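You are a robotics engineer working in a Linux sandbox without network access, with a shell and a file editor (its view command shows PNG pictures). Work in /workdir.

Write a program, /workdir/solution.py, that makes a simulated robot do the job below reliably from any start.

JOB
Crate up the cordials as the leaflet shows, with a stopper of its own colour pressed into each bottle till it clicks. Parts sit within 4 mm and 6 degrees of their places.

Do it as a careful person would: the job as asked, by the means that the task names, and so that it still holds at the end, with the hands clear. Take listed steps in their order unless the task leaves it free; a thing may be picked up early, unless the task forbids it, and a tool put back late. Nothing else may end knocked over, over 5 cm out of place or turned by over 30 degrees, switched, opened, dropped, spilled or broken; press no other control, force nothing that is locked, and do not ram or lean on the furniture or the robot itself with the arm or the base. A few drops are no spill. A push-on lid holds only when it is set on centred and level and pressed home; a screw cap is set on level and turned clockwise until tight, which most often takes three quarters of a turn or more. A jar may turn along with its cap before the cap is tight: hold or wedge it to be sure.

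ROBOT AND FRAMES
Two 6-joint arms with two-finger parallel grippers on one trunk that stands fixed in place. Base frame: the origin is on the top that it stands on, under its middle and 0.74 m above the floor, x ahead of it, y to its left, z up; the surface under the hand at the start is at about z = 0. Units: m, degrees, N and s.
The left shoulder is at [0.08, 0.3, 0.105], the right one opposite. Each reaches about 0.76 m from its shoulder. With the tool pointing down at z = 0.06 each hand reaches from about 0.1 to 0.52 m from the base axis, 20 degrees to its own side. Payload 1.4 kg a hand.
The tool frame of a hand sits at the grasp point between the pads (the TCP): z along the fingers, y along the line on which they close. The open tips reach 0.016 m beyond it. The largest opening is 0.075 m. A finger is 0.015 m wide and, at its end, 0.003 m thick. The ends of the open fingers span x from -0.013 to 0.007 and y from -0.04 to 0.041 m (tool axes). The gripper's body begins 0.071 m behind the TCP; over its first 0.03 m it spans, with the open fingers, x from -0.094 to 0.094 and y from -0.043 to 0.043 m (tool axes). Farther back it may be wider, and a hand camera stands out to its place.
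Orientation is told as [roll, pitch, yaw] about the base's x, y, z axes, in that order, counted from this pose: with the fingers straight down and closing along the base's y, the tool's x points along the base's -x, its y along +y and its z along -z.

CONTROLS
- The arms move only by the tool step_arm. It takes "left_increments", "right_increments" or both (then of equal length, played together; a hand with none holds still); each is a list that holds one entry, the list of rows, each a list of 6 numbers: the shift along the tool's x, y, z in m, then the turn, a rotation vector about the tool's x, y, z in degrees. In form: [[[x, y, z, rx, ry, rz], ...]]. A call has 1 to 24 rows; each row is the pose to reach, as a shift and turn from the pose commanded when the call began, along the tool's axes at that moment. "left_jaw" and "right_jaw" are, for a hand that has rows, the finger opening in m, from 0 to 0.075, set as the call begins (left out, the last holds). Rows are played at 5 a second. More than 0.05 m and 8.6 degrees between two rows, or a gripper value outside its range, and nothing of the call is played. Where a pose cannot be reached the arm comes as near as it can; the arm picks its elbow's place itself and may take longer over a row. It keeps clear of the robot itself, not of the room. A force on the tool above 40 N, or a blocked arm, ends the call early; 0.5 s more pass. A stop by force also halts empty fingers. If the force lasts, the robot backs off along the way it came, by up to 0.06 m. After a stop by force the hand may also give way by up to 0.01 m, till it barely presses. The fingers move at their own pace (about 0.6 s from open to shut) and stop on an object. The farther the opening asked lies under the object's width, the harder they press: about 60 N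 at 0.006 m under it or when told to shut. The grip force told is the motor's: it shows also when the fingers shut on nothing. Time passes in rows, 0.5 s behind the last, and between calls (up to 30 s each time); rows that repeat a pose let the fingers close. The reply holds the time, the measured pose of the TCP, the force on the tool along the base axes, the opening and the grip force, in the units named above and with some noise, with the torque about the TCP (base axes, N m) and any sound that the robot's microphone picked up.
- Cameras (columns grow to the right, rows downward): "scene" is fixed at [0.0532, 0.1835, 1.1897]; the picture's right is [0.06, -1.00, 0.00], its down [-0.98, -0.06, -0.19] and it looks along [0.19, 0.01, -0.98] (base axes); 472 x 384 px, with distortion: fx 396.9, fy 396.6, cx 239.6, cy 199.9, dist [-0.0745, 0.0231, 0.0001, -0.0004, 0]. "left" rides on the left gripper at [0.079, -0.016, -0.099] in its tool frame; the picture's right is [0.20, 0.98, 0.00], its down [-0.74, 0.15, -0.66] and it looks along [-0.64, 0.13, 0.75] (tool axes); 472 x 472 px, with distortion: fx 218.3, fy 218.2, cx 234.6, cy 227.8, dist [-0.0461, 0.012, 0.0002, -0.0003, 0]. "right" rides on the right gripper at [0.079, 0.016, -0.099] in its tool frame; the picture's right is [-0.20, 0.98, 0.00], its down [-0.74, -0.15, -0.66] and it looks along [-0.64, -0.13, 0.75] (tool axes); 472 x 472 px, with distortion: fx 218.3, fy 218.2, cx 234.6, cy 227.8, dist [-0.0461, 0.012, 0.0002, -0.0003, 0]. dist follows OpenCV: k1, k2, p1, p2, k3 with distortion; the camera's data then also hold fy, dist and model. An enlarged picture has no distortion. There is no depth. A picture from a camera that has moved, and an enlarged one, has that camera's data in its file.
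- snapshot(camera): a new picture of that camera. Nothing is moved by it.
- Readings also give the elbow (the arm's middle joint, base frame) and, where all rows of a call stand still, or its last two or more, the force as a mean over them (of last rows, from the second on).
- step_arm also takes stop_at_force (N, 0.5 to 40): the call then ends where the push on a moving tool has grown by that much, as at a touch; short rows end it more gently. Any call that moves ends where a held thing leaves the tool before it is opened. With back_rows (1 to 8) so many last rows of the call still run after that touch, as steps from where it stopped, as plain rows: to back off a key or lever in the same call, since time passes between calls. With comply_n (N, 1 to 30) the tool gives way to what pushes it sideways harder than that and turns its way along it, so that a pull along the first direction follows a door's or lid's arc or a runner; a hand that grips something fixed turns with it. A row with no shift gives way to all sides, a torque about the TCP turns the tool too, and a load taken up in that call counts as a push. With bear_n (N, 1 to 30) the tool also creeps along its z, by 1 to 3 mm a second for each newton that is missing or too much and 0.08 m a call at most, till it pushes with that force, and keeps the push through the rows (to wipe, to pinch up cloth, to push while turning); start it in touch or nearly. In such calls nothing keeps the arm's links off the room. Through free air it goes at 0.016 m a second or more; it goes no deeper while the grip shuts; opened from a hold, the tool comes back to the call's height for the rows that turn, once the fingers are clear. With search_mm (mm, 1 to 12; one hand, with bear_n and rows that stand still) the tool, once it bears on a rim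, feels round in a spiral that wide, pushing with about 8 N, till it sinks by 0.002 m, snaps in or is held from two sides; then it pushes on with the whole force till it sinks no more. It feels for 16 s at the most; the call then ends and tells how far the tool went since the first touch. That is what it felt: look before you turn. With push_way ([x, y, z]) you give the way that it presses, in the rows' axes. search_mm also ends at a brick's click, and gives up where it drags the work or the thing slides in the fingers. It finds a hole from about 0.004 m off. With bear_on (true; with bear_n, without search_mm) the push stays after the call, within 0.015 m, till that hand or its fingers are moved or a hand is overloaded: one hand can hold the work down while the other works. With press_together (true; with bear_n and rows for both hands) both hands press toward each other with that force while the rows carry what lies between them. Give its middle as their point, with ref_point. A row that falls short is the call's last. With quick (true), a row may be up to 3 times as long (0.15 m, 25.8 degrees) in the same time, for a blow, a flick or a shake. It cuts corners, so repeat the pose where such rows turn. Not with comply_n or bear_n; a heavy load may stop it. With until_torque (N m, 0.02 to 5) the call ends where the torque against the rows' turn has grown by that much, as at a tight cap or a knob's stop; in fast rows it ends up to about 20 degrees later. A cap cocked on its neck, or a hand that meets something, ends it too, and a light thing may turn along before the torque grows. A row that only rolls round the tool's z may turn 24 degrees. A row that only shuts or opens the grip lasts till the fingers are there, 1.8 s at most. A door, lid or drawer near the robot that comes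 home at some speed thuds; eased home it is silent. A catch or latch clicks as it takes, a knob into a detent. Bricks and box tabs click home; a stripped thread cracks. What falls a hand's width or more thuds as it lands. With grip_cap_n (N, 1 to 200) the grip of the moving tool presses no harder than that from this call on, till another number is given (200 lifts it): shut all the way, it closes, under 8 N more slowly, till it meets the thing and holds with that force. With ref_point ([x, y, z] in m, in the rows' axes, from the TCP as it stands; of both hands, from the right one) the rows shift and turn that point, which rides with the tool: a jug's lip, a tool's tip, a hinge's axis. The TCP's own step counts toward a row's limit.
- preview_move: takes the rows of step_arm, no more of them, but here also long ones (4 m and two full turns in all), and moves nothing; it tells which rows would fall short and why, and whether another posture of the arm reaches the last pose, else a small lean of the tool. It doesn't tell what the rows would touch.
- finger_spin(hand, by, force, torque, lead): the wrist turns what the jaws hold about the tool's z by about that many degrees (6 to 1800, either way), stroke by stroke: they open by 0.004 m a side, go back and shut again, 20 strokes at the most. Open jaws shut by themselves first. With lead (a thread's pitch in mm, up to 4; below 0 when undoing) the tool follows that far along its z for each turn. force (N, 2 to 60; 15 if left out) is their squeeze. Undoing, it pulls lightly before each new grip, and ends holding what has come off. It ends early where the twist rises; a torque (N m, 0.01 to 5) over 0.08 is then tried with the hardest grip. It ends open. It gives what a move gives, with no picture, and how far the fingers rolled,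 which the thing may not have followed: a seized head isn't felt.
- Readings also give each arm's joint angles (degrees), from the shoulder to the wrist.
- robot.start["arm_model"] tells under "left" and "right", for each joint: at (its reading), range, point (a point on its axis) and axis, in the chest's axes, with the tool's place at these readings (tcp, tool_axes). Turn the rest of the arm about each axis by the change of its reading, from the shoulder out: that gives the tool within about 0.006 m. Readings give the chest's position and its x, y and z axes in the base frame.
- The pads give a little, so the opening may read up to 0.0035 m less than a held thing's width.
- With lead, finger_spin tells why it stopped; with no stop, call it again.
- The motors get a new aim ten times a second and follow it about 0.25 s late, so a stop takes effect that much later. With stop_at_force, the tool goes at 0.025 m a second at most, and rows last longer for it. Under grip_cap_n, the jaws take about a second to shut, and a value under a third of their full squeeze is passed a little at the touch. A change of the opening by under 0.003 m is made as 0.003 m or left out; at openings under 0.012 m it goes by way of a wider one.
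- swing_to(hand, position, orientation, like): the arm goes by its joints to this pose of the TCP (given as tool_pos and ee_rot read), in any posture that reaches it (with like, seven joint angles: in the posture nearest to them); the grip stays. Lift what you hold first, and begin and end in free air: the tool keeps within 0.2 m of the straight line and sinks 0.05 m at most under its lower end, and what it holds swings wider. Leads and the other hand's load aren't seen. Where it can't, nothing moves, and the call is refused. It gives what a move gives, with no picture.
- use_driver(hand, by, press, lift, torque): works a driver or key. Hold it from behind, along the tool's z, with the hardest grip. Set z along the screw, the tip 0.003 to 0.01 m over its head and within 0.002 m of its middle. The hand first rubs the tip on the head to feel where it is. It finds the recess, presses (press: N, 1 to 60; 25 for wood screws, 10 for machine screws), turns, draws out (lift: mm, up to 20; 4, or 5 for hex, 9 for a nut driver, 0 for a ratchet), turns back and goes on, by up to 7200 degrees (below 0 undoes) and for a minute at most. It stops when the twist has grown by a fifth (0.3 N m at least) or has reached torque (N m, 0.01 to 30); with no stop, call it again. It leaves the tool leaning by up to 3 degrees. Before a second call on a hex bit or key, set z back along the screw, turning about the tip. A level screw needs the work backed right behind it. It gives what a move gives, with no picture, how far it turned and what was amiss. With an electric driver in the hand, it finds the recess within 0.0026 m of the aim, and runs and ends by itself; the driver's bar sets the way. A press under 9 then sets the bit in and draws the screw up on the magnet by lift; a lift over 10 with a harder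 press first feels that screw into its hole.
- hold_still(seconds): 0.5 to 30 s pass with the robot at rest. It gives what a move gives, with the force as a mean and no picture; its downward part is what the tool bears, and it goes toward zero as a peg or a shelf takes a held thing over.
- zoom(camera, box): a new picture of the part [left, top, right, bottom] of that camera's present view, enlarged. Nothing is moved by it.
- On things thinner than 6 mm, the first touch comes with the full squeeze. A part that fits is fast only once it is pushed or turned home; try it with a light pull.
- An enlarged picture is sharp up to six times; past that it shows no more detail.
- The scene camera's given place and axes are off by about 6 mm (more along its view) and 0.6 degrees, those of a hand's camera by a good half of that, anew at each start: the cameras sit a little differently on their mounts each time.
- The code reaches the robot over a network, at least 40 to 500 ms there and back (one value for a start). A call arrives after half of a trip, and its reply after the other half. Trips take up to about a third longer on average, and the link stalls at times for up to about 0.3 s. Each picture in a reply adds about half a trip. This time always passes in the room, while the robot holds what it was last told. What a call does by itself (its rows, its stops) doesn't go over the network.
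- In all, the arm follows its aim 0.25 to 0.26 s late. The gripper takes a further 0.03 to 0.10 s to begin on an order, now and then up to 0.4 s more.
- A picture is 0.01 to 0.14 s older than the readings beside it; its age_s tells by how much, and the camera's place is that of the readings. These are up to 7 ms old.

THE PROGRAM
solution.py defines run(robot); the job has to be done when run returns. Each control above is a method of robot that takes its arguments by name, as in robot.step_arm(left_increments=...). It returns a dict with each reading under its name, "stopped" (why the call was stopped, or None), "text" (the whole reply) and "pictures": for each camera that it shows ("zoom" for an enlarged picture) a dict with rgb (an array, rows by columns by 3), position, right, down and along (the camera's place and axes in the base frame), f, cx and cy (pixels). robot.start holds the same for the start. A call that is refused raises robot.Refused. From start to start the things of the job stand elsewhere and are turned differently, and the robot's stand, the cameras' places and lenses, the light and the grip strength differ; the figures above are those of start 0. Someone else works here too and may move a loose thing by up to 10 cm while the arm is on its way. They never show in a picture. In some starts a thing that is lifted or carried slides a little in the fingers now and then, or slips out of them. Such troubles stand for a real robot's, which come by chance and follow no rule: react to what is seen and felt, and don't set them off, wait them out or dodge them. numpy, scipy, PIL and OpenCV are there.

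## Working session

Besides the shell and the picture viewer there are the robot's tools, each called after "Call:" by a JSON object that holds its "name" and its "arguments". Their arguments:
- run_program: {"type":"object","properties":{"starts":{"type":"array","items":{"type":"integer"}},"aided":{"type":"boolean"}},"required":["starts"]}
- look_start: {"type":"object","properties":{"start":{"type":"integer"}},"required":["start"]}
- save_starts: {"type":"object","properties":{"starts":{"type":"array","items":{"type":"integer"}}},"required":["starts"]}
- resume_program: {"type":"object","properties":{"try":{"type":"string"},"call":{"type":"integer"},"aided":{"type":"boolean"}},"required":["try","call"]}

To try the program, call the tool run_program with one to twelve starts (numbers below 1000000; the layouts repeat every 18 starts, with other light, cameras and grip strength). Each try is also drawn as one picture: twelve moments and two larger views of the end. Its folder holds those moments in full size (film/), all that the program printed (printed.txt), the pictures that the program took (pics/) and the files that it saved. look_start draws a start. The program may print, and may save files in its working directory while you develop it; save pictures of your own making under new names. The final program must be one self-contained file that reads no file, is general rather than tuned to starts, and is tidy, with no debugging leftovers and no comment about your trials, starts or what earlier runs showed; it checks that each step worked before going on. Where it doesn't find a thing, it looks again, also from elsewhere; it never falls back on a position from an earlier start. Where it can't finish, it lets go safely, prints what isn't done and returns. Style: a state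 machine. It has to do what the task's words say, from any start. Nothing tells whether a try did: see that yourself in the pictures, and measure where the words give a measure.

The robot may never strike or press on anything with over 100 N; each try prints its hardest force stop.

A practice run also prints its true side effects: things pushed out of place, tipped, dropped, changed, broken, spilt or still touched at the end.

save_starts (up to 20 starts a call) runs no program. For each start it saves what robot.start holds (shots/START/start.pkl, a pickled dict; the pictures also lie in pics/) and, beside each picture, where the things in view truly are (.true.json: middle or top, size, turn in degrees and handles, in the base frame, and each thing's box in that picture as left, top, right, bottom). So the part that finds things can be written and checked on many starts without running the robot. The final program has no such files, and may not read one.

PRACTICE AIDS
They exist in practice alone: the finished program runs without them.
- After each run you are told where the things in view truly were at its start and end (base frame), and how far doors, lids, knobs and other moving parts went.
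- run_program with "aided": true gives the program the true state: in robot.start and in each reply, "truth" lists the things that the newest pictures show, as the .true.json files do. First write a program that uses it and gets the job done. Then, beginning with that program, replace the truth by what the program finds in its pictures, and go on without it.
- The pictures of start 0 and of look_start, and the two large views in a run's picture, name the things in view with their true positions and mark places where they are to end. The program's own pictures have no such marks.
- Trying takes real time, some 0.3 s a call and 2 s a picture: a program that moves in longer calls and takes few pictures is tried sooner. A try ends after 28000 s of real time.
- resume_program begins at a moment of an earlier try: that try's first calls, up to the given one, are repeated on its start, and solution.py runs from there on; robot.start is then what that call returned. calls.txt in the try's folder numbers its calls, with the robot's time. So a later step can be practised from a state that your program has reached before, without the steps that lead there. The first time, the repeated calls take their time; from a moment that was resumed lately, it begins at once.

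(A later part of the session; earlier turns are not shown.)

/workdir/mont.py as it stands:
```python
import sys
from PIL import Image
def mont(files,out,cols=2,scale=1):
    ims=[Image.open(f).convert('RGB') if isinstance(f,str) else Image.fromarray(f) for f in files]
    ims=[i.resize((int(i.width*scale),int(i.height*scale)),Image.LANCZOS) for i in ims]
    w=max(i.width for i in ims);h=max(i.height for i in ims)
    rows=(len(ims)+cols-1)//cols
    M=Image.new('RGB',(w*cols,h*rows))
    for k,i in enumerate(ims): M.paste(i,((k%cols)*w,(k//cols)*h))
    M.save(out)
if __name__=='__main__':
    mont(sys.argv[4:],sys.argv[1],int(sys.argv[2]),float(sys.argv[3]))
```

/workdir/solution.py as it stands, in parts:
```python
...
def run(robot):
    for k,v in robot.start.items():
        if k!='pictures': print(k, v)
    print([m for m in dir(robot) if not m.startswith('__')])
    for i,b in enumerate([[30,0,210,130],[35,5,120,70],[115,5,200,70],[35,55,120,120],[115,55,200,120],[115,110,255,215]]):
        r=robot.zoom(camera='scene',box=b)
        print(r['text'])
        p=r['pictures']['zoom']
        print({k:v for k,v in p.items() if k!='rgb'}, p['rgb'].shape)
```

View /workdir/tmp/a.png

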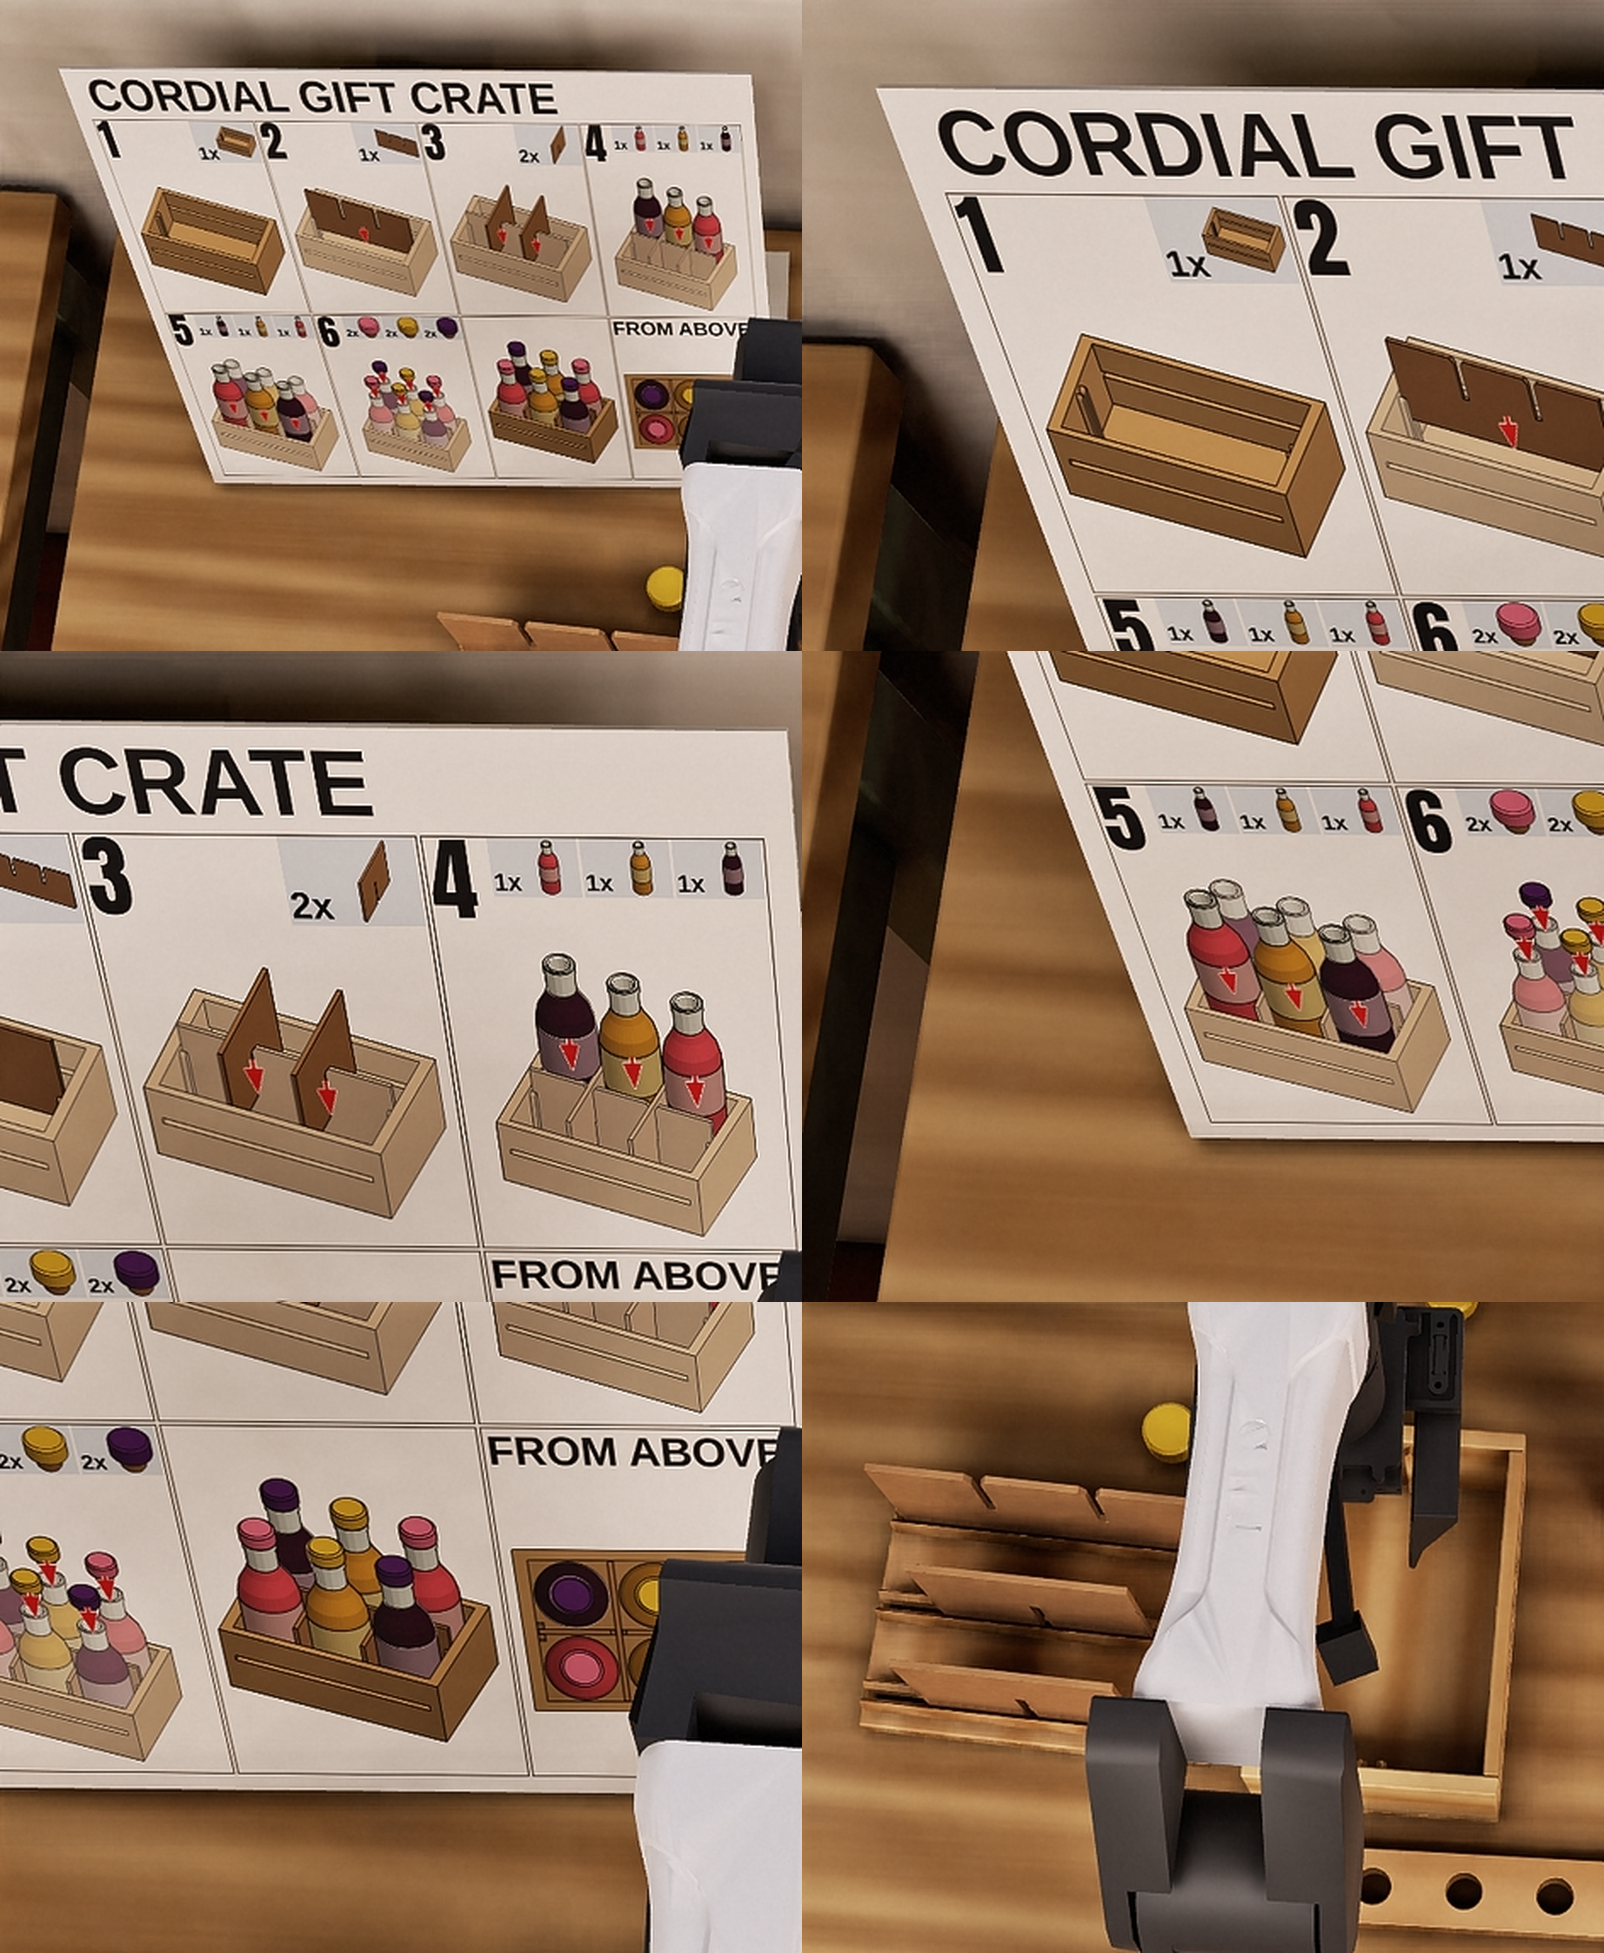

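View /workdir/runs/002_start0/film.png

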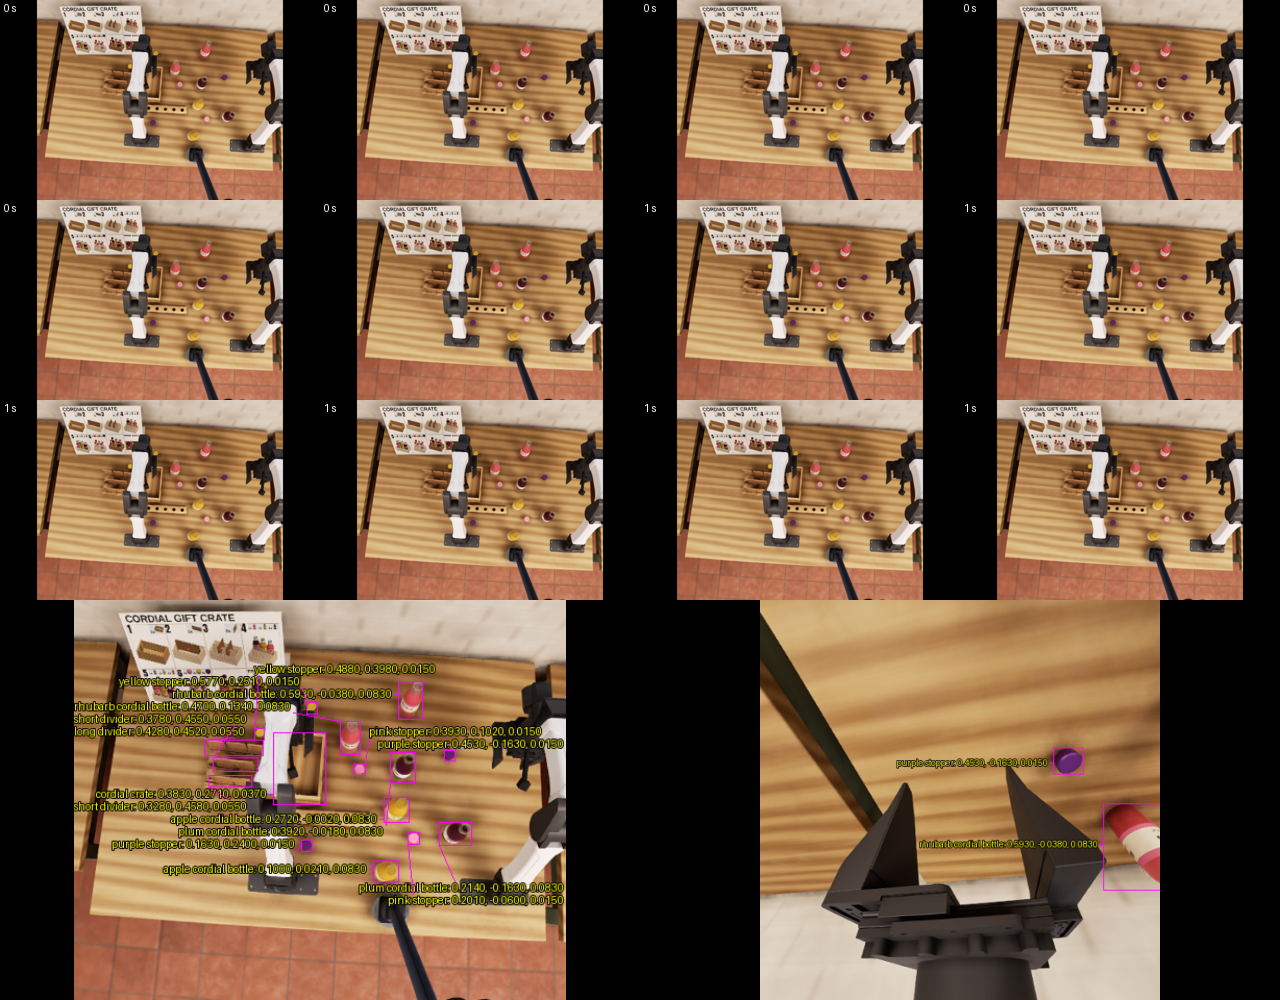

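```bash
cd /workdir; ls shots/1 shots/1/pics; python3 - <<'E'
import pickle
from mont import mont
ims=[pickle.load(open(f'shots/{i}/start.pkl','rb'))['pictures']['scene']['rgb'] for i in range(18)]
mont(ims[:9],'tmp/a.png',3,1.35);mont(ims[9:],'tmp/b.png',3,1.35)
import json
for i in range(18):
    t=json.load(open(f'shots/{i}/pics/000_scene.true.json'))['things']
    s=pickle.load(open(f'shots/{i}/start.pkl','rb'))
    print(i,'cam',s['pictures']['scene']['position'],s['pictures']['scene']['along'],s['pictures']['scene']['f'],s['pictures']['scene']['rgb'].shape, s['left_tool_pos'], s['right_tool_pos'], s['chest position'])
    print('   ','; '.join(f"{x['name'].replace(' cordial','').replace('divider','d').replace('bottle','b').replace('stopper','s')} {x['centre'][0]} {x['centre'][1]}"+(f" {x['centre'][2]} y{x['yaw']} {x['size']}" if 'crate' in x['name'] or 'long' in x['name'] else '') for x in t))
E
```

```text
shots/1:
pics
start.pkl

shots/1/pics:
000_left.json
000_left.png
000_left.true.json
000_right.json
000_right.png
000_right.true.json
000_scene.json
000_scene.png
000_scene.true.json
0 cam [0.0532 0.1835 1.1897] [ 0.1898  0.0121 -0.9818] 396.9 (384, 472, 3) [0.3969, 0.2957, 0.1213] [0.3977, -0.2957, 0.1245] [-0.0001, -0.0, 0.1051]
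    cordial crate 0.383 0.271 0.037 y179.0 [0.193, 0.13, 0.074]; long d 0.428 0.452 0.055 y-93.0 [0.171, 0.004, 0.086]; short d 0.328 0.458; short d 0.378 0.455; plum b 0.214 -0.163; apple b 0.1 0.021; rhubarb b 0.593 -0.038; rhubarb b 0.47 0.134; apple b 0.272 -0.002; plum b 0.392 -0.018; purple s 0.453 -0.163; yellow s 0.577 0.251; pink s 0.201 -0.06; pink s 0.393 0.102; yellow s 0.488 0.398; purple s 0.163 0.24
1 cam [-0.1453 -0.6318  1.1725] [ 0.3297  0.5298 -0.7814] 474.4 (384, 472, 3) [0.3987, 0.2958, 0.1159] [0.3982, -0.2986, 0.1218] [-0.0, 0.0, 0.1049]
    cordial crate 0.56 0.034 0.037 y-166.0 [0.193, 0.13, 0.074]; long d 0.406 0.42 0.055 y-65.0 [0.171, 0.004, 0.086]; short d 0.316 0.378; short d 0.361 0.399; apple b 0.568 -0.125; rhubarb b 0.362 -0.265; rhubarb b 0.373 0.035; apple b 0.131 -0.028; plum b 0.481 -0.148; yellow s 0.346 0.221; pink s 0.129 0.055; pink s 0.346 -0.083; yellow s 0.343 0.165; purple s 0.391 0.157; d rack 0.361 0.399; leaflet 0.621 0.455
2 cam [-0.2115  0.006   1.4755] [ 0.3321 -0.0117 -0.9432] 486.6 (384, 472, 3) [0.396, 0.2951, 0.1284] [0.396, -0.2958, 0.1271] [0.0001, 0.0002, 0.1049]
    cordial crate 0.388 -0.073 0.037 y99.0 [0.193, 0.13, 0.074]; long d 0.439 0.304 0.055 y-70.0 [0.171, 0.004, 0.086]; short d 0.345 0.269; short d 0.392 0.287; plum b 0.346 -0.46; apple b 0.576 -0.144; rhubarb b 0.351 -0.255; rhubarb b 0.25 -0.198; apple b 0.448 -0.277; plum b 0.141 -0.114; purple s 0.447 0.088; yellow s 0.38 0.087; pink s 0.57 0.044; pink s 0.325 0.082; yellow s 0.185 -0.017; purple s 0.13 0.105
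3 cam [0.085  0.2299 1.0511] [ 0.3239 -0.1571 -0.933 ] 347.7 (384, 472, 3) [0.3971, 0.2959, 0.1299] [0.3972, -0.296, 0.1248] [0.0, -0.0, 0.1053]
    cordial crate 0.401 0.018 0.037 y-92.0 [0.193, 0.13, 0.074]; long d 0.379 0.263 0.055 y-99.0 [0.171, 0.004, 0.086]; short d 0.28 0.278; short d 0.329 0.271; plum b 0.246 -0.396; apple b 0.548 -0.347; rhubarb b 0.334 -0.351; rhubarb b 0.561 -0.081; apple b 0.111 -0.151; plum b 0.621 -0.218; purple s 0.186 0.221; yellow s 0.203 0.017; pink s 0.424 -0.195; pink s 0.331 -0.257; yellow s 0.151 0.053; purple s 0.459 0.205
4 cam [ 0.0168 -0.2451  1.1392] [ 0.295   0.0501 -0.9542] 369.0 (384, 472, 3) [0.3974, 0.2955, 0.1072] [0.3994, -0.2959, 0.1272] [0.0001, -0.0001, 0.105]
    cordial crate 0.396 -0.118 0.037 y-123.0 [0.193, 0.13, 0.074]; long d 0.496 0.119 0.055 y-89.0 [0.171, 0.004, 0.086]; short d 0.396 0.117; short d 0.446 0.118; plum b 0.224 -0.504; apple b 0.396 -0.408; rhubarb b 0.538 -0.524; rhubarb b 0.544 -0.403; apple b 0.232 -0.422; plum b 0.341 -0.327; purple s 0.285 0.116; yellow s 0.196 0.044; pink s 0.164 -0.007; pink s 0.517 -0.325; yellow s 0.146 -0.236; purple s 0.539 -0.175
5 cam [-0.2736  0.7792  1.181 ] [ 0.4452 -0.4444 -0.7774] 486.6 (384, 472, 3) [0.3966, 0.2954, 0.1165] [0.3981, -0.2956, 0.124] [-0.0001, -0.0001, 0.105]
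    cordial crate 0.417 0.127 0.037 y164.0 [0.193, 0.13, 0.074]; long d 0.47 0.355 0.055 y-112.0 [0.171, 0.004, 0.086]; short d 0.378 0.393; short d 0.424 0.374; plum b 0.473 -0.308; apple b 0.388 -0.205; rhubarb b 0.64 0.094; rhubarb b 0.146 -0.051; apple b 0.433 -0.121; plum b 0.281 -0.131; purple s 0.243 -0.294; yellow s 0.155 0.341; pink s 0.192 0.155; pink s 0.565 -0.132; yellow s 0.265 0.385; purple s 0.341 -0.058
6 cam [-0.0051  0.3294  1.1107] [ 0.3302 -0.0678 -0.9415] 372.6 (384, 472, 3) [0.3961, 0.2956, 0.1209] [0.3968, -0.2955, 0.1247] [-0.0001, -0.0001, 0.1051]
    cordial crate 0.403 0.201 0.037 y-89.0 [0.193, 0.13, 0.074]; long d 0.4 0.508 0.055 y-91.0 [0.171, 0.004, 0.086]; short d 0.3 0.51; short d 0.35 0.509; plum b 0.311 -0.142; apple b 0.249 0.0; rhubarb b 0.336 0.035; rhubarb b 0.119 0.121; apple b 0.162 -0.056; plum b 0.524 0.151; purple s 0.166 0.207; yellow s 0.609 0.238; pink s 0.296 0.109; pink s 0.471 0.057; yellow s 0.192 0.113; purple s 0.398 0.375
7 cam [-0.0178  0.0899  1.1323] [ 0.2776  0.0408 -0.9598] 370.5 (384, 472, 3) [0.3964, 0.296, 0.1292] [0.3967, -0.2953, 0.1271] [-0.0, 0.0002, 0.1051]
    cordial crate 0.404 0.23 0.037 y-82.0 [0.193, 0.13, 0.074]; long d 0.444 0.498 0.055 y-72.0 [0.171, 0.004, 0.086]; short d 0.349 0.466; short d 0.397 0.482; plum b 0.233 -0.008; apple b 0.379 -0.222; rhubarb b 0.238 -0.188; rhubarb b 0.648 0.084; apple b 0.106 -0.063; plum b 0.361 -0.024; purple s 0.179 0.312; yellow s 0.345 0.052; pink s 0.17 0.077; pink s 0.294 0.166; yellow s 0.556 0.066; purple s 0.554 0.136
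8 cam [ 0.0431 -0.4668  1.1258] [ 0.2292  0.2413 -0.943 ] 408.3 (384, 472, 3) [0.2972, 0.2439, 0.1218] [0.3969, -0.2953, 0.1245] [-0.0001, 0.0001, 0.105]
    cordial crate 0.417 -0.04 0.037 y-9.0 [0.193, 0.13, 0.074]; long d 0.259 0.196 0.055 y-29.0 [0.171, 0.004, 0.086]; short d 0.211 0.108; short d 0.235 0.152; plum b 0.688 -0.363; apple b 0.751 -0.147; rhubarb b 0.329 -0.441; rhubarb b 0.532 -0.182; apple b 0.514 -0.324; plum b 0.435 -0.473; purple s 0.461 -0.218; yellow s 0.202 -0.021; pink s 0.334 -0.304; pink s 0.586 0.023; yellow s 0.114 -0.095; purple s 0.159 0.025
9 cam [0.127  0.9545 0.8344] [ 0.2769 -0.6697 -0.6891] 413.6 (384, 472, 3) [0.3967, 0.2953, 0.13] [0.3786, -0.4049, 0.1237] [0.0, 0.0001, 0.1049]
    cordial crate 0.363 0.199 0.037 y-85.0 [0.193, 0.13, 0.074]; long d 0.464 0.507 0.055 y-70.0 [0.171, 0.004, 0.086]; short d 0.37 0.473; short d 0.417 0.49; plum b 0.105 0.14; apple b 0.375 -0.252; rhubarb b 0.11 -0.015; rhubarb b 0.321 0.032; apple b 0.327 -0.147; plum b 0.416 -0.095; purple s 0.494 0.061; yellow s 0.184 0.217; pink s 0.466 0.341; pink s 0.264 0.407; yellow s 0.479 0.152; purple s 0.525 0.258
10 cam [-0.2822  0.6552  1.1216] [ 0.4589 -0.4617 -0.7591] 472.2 (384, 472, 3) [0.3976, 0.2959, 0.1127] [0.3038, -0.2963, 0.1276] [0.0, 0.0, 0.105]
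    cordial crate 0.365 0.013 0.037 y-77.0 [0.193, 0.13, 0.074]; long d 0.47 0.29 0.055 y-70.0 [0.171, 0.004, 0.086]; short d 0.376 0.257; short d 0.423 0.274; plum b 0.394 -0.242; apple b 0.195 -0.207; rhubarb b 0.58 -0.191; rhubarb b 0.548 -0.28; apple b 0.555 -0.103; plum b 0.326 -0.374; purple s 0.241 -0.392; yellow s 0.21 0.294; pink s 0.356 -0.127; pink s 0.158 0.018; yellow s 0.285 -0.216; d rack 0.423 0.274
11 cam [0.121  0.3072 1.0698] [ 0.2926 -0.1386 -0.9461] 409.3 (384, 472, 3) [0.3957, 0.2961, 0.1218] [0.3971, -0.296, 0.1252] [-0.0, -0.0, 0.1049]
    cordial crate 0.398 0.111 0.037 y-163.0 [0.193, 0.13, 0.074]; long d 0.427 0.33 0.055 y-104.0 [0.171, 0.004, 0.086]; short d 0.33 0.354; short d 0.379 0.342; plum b 0.315 -0.198; apple b 0.567 -0.269; rhubarb b 0.4 -0.295; rhubarb b 0.161 -0.066; apple b 0.335 -0.1; plum b 0.537 -0.077; purple s 0.31 -0.283; yellow s 0.165 0.169; pink s 0.458 -0.039; pink s 0.139 0.11; yellow s 0.236 -0.186; purple s 0.498 0.332
12 cam [-0.0512 -0.3736  1.454 ] [ 0.2695  0.1188 -0.9557] 486.6 (384, 472, 3) [0.3961, 0.2957, 0.1267] [0.1572, -0.5327, 0.1214] [0.0001, -0.0, 0.1049]
    cordial crate 0.377 -0.225 0.037 y-87.0 [0.193, 0.13, 0.074]; long d 0.354 0.048 0.055 y-125.0 [0.171, 0.004, 0.086]; short d 0.272 0.105; short d 0.313 0.076; plum b 0.144 -0.551; apple b 0.478 -0.523; rhubarb b 0.369 -0.527; rhubarb b 0.522 -0.408; apple b 0.322 -0.405; plum b 0.531 -0.231; purple s 0.251 -0.441; yellow s 0.503 -0.317; pink s 0.188 -0.157; pink s 0.375 -0.628; yellow s 0.148 -0.47; purple s 0.285 -0.178
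13 cam [0.0844 0.2345 1.1063] [ 0.3143 -0.2916 -0.9034] 396.1 (384, 472, 3) [0.3971, 0.2955, 0.1315] [0.4003, -0.2959, 0.1274] [-0.0, 0.0001, 0.105]
    cordial crate 0.397 -0.134 0.037 y-146.0 [0.193, 0.13, 0.074]; long d 0.47 0.193 0.055 y-75.0 [0.171, 0.004, 0.086]; short d 0.374 0.166; short d 0.422 0.18; plum b 0.213 -0.38; apple b 0.328 -0.516; rhubarb b 0.465 -0.421; rhubarb b 0.125 -0.168; apple b 0.378 -0.307; plum b 0.608 -0.272; purple s 0.315 0.018; yellow s 0.2 0.007; pink s 0.194 -0.151; pink s 0.269 0.12; yellow s 0.177 -0.04; purple s 0.411 0.022
14 cam [0.0119 0.1772 1.1435] [ 0.2843 -0.0338 -0.9581] 406.6 (384, 472, 3) [0.3977, 0.2949, 0.1122] [0.3881, -0.2232, 0.1319] [0.0001, 0.0001, 0.1052]
    cordial crate 0.405 0.014 0.037 y-92.0 [0.193, 0.13, 0.074]; long d 0.44 0.246 0.055 y-89.0 [0.171, 0.004, 0.086]; short d 0.34 0.245; short d 0.387 0.246; plum b 0.177 -0.204; apple b 0.375 -0.356; rhubarb b 0.338 -0.185; rhubarb b 0.24 -0.395; apple b 0.142 -0.092; plum b 0.552 -0.075; purple s 0.155 0.086; yellow s 0.547 0.023; pink s 0.23 0.248; pink s 0.549 -0.168; yellow s 0.294 0.067; purple s 0.277 0.152
15 cam [0.0029 0.9744 0.9766] [ 0.1834 -0.7509 -0.6344] 486.6 (384, 472, 3) [0.3981, 0.2955, 0.1171] [0.3969, -0.2961, 0.131] [-0.0001, 0.0, 0.105]
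    cordial crate 0.359 -0.06 0.037 y-82.0 [0.193, 0.13, 0.074]; long d 0.373 0.167 0.055 y-93.0 [0.171, 0.004, 0.086]; short d 0.273 0.173; short d 0.323 0.17; plum b 0.171 -0.433; apple b 0.513 -0.332; rhubarb b 0.463 -0.231; rhubarb b 0.292 -0.49; apple b 0.354 -0.293; plum b 0.518 -0.147; purple s 0.535 -0.243; yellow s 0.439 0.126; pink s 0.102 0.054; pink s 0.245 -0.074; yellow s 0.262 -0.301; purple s 0.445 0.076
16 cam [ 0.1084 -0.0035  1.0888] [ 0.2899 -0.1788 -0.9402] 408.5 (384, 472, 3) [0.3962, 0.2952, 0.1215] [0.1566, -0.5377, 0.1274] [0.0003, -0.0001, 0.1049]
    cordial crate 0.348 -0.156 0.037 y-91.0 [0.193, 0.13, 0.074]; long d 0.49 0.081 0.055 y-89.0 [0.171, 0.004, 0.086]; short d 0.39 0.08; short d 0.44 0.081; plum b 0.2 -0.527; apple b 0.283 -0.632; rhubarb b 0.552 -0.377; rhubarb b 0.288 -0.463; apple b 0.163 -0.183; plum b 0.441 -0.548; purple s 0.375 -0.348; yellow s 0.33 0.121; pink s 0.315 -0.338; pink s 0.379 -0.438; yellow s 0.346 -0.544; purple s 0.481 -0.225
17 cam [-0.0518 -0.0883  1.4133] [ 0.2578 -0.0153 -0.9661] 486.6 (384, 472, 3) [0.3947, 0.2953, 0.1246] [0.3973, -0.2957, 0.1246] [0.0002, -0.0, 0.1048]
    cordial crate 0.567 -0.205 0.037 y-59.0 [0.193, 0.13, 0.074]; long d 0.351 0.169 0.055 y-121.0 [0.171, 0.004, 0.086]; short d 0.266 0.221; short d 0.308 0.195; plum b 0.178 -0.484; apple b 0.439 -0.427; rhubarb b 0.202 -0.411; rhubarb b 0.319 -0.097; apple b 0.34 -0.452; plum b 0.165 -0.22; purple s 0.38 -0.261; yellow s 0.157 -0.043; pink s 0.405 -0.074; pink s 0.351 -0.353; yellow s 0.202 0.026; purple s 0.407 -0.158
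```

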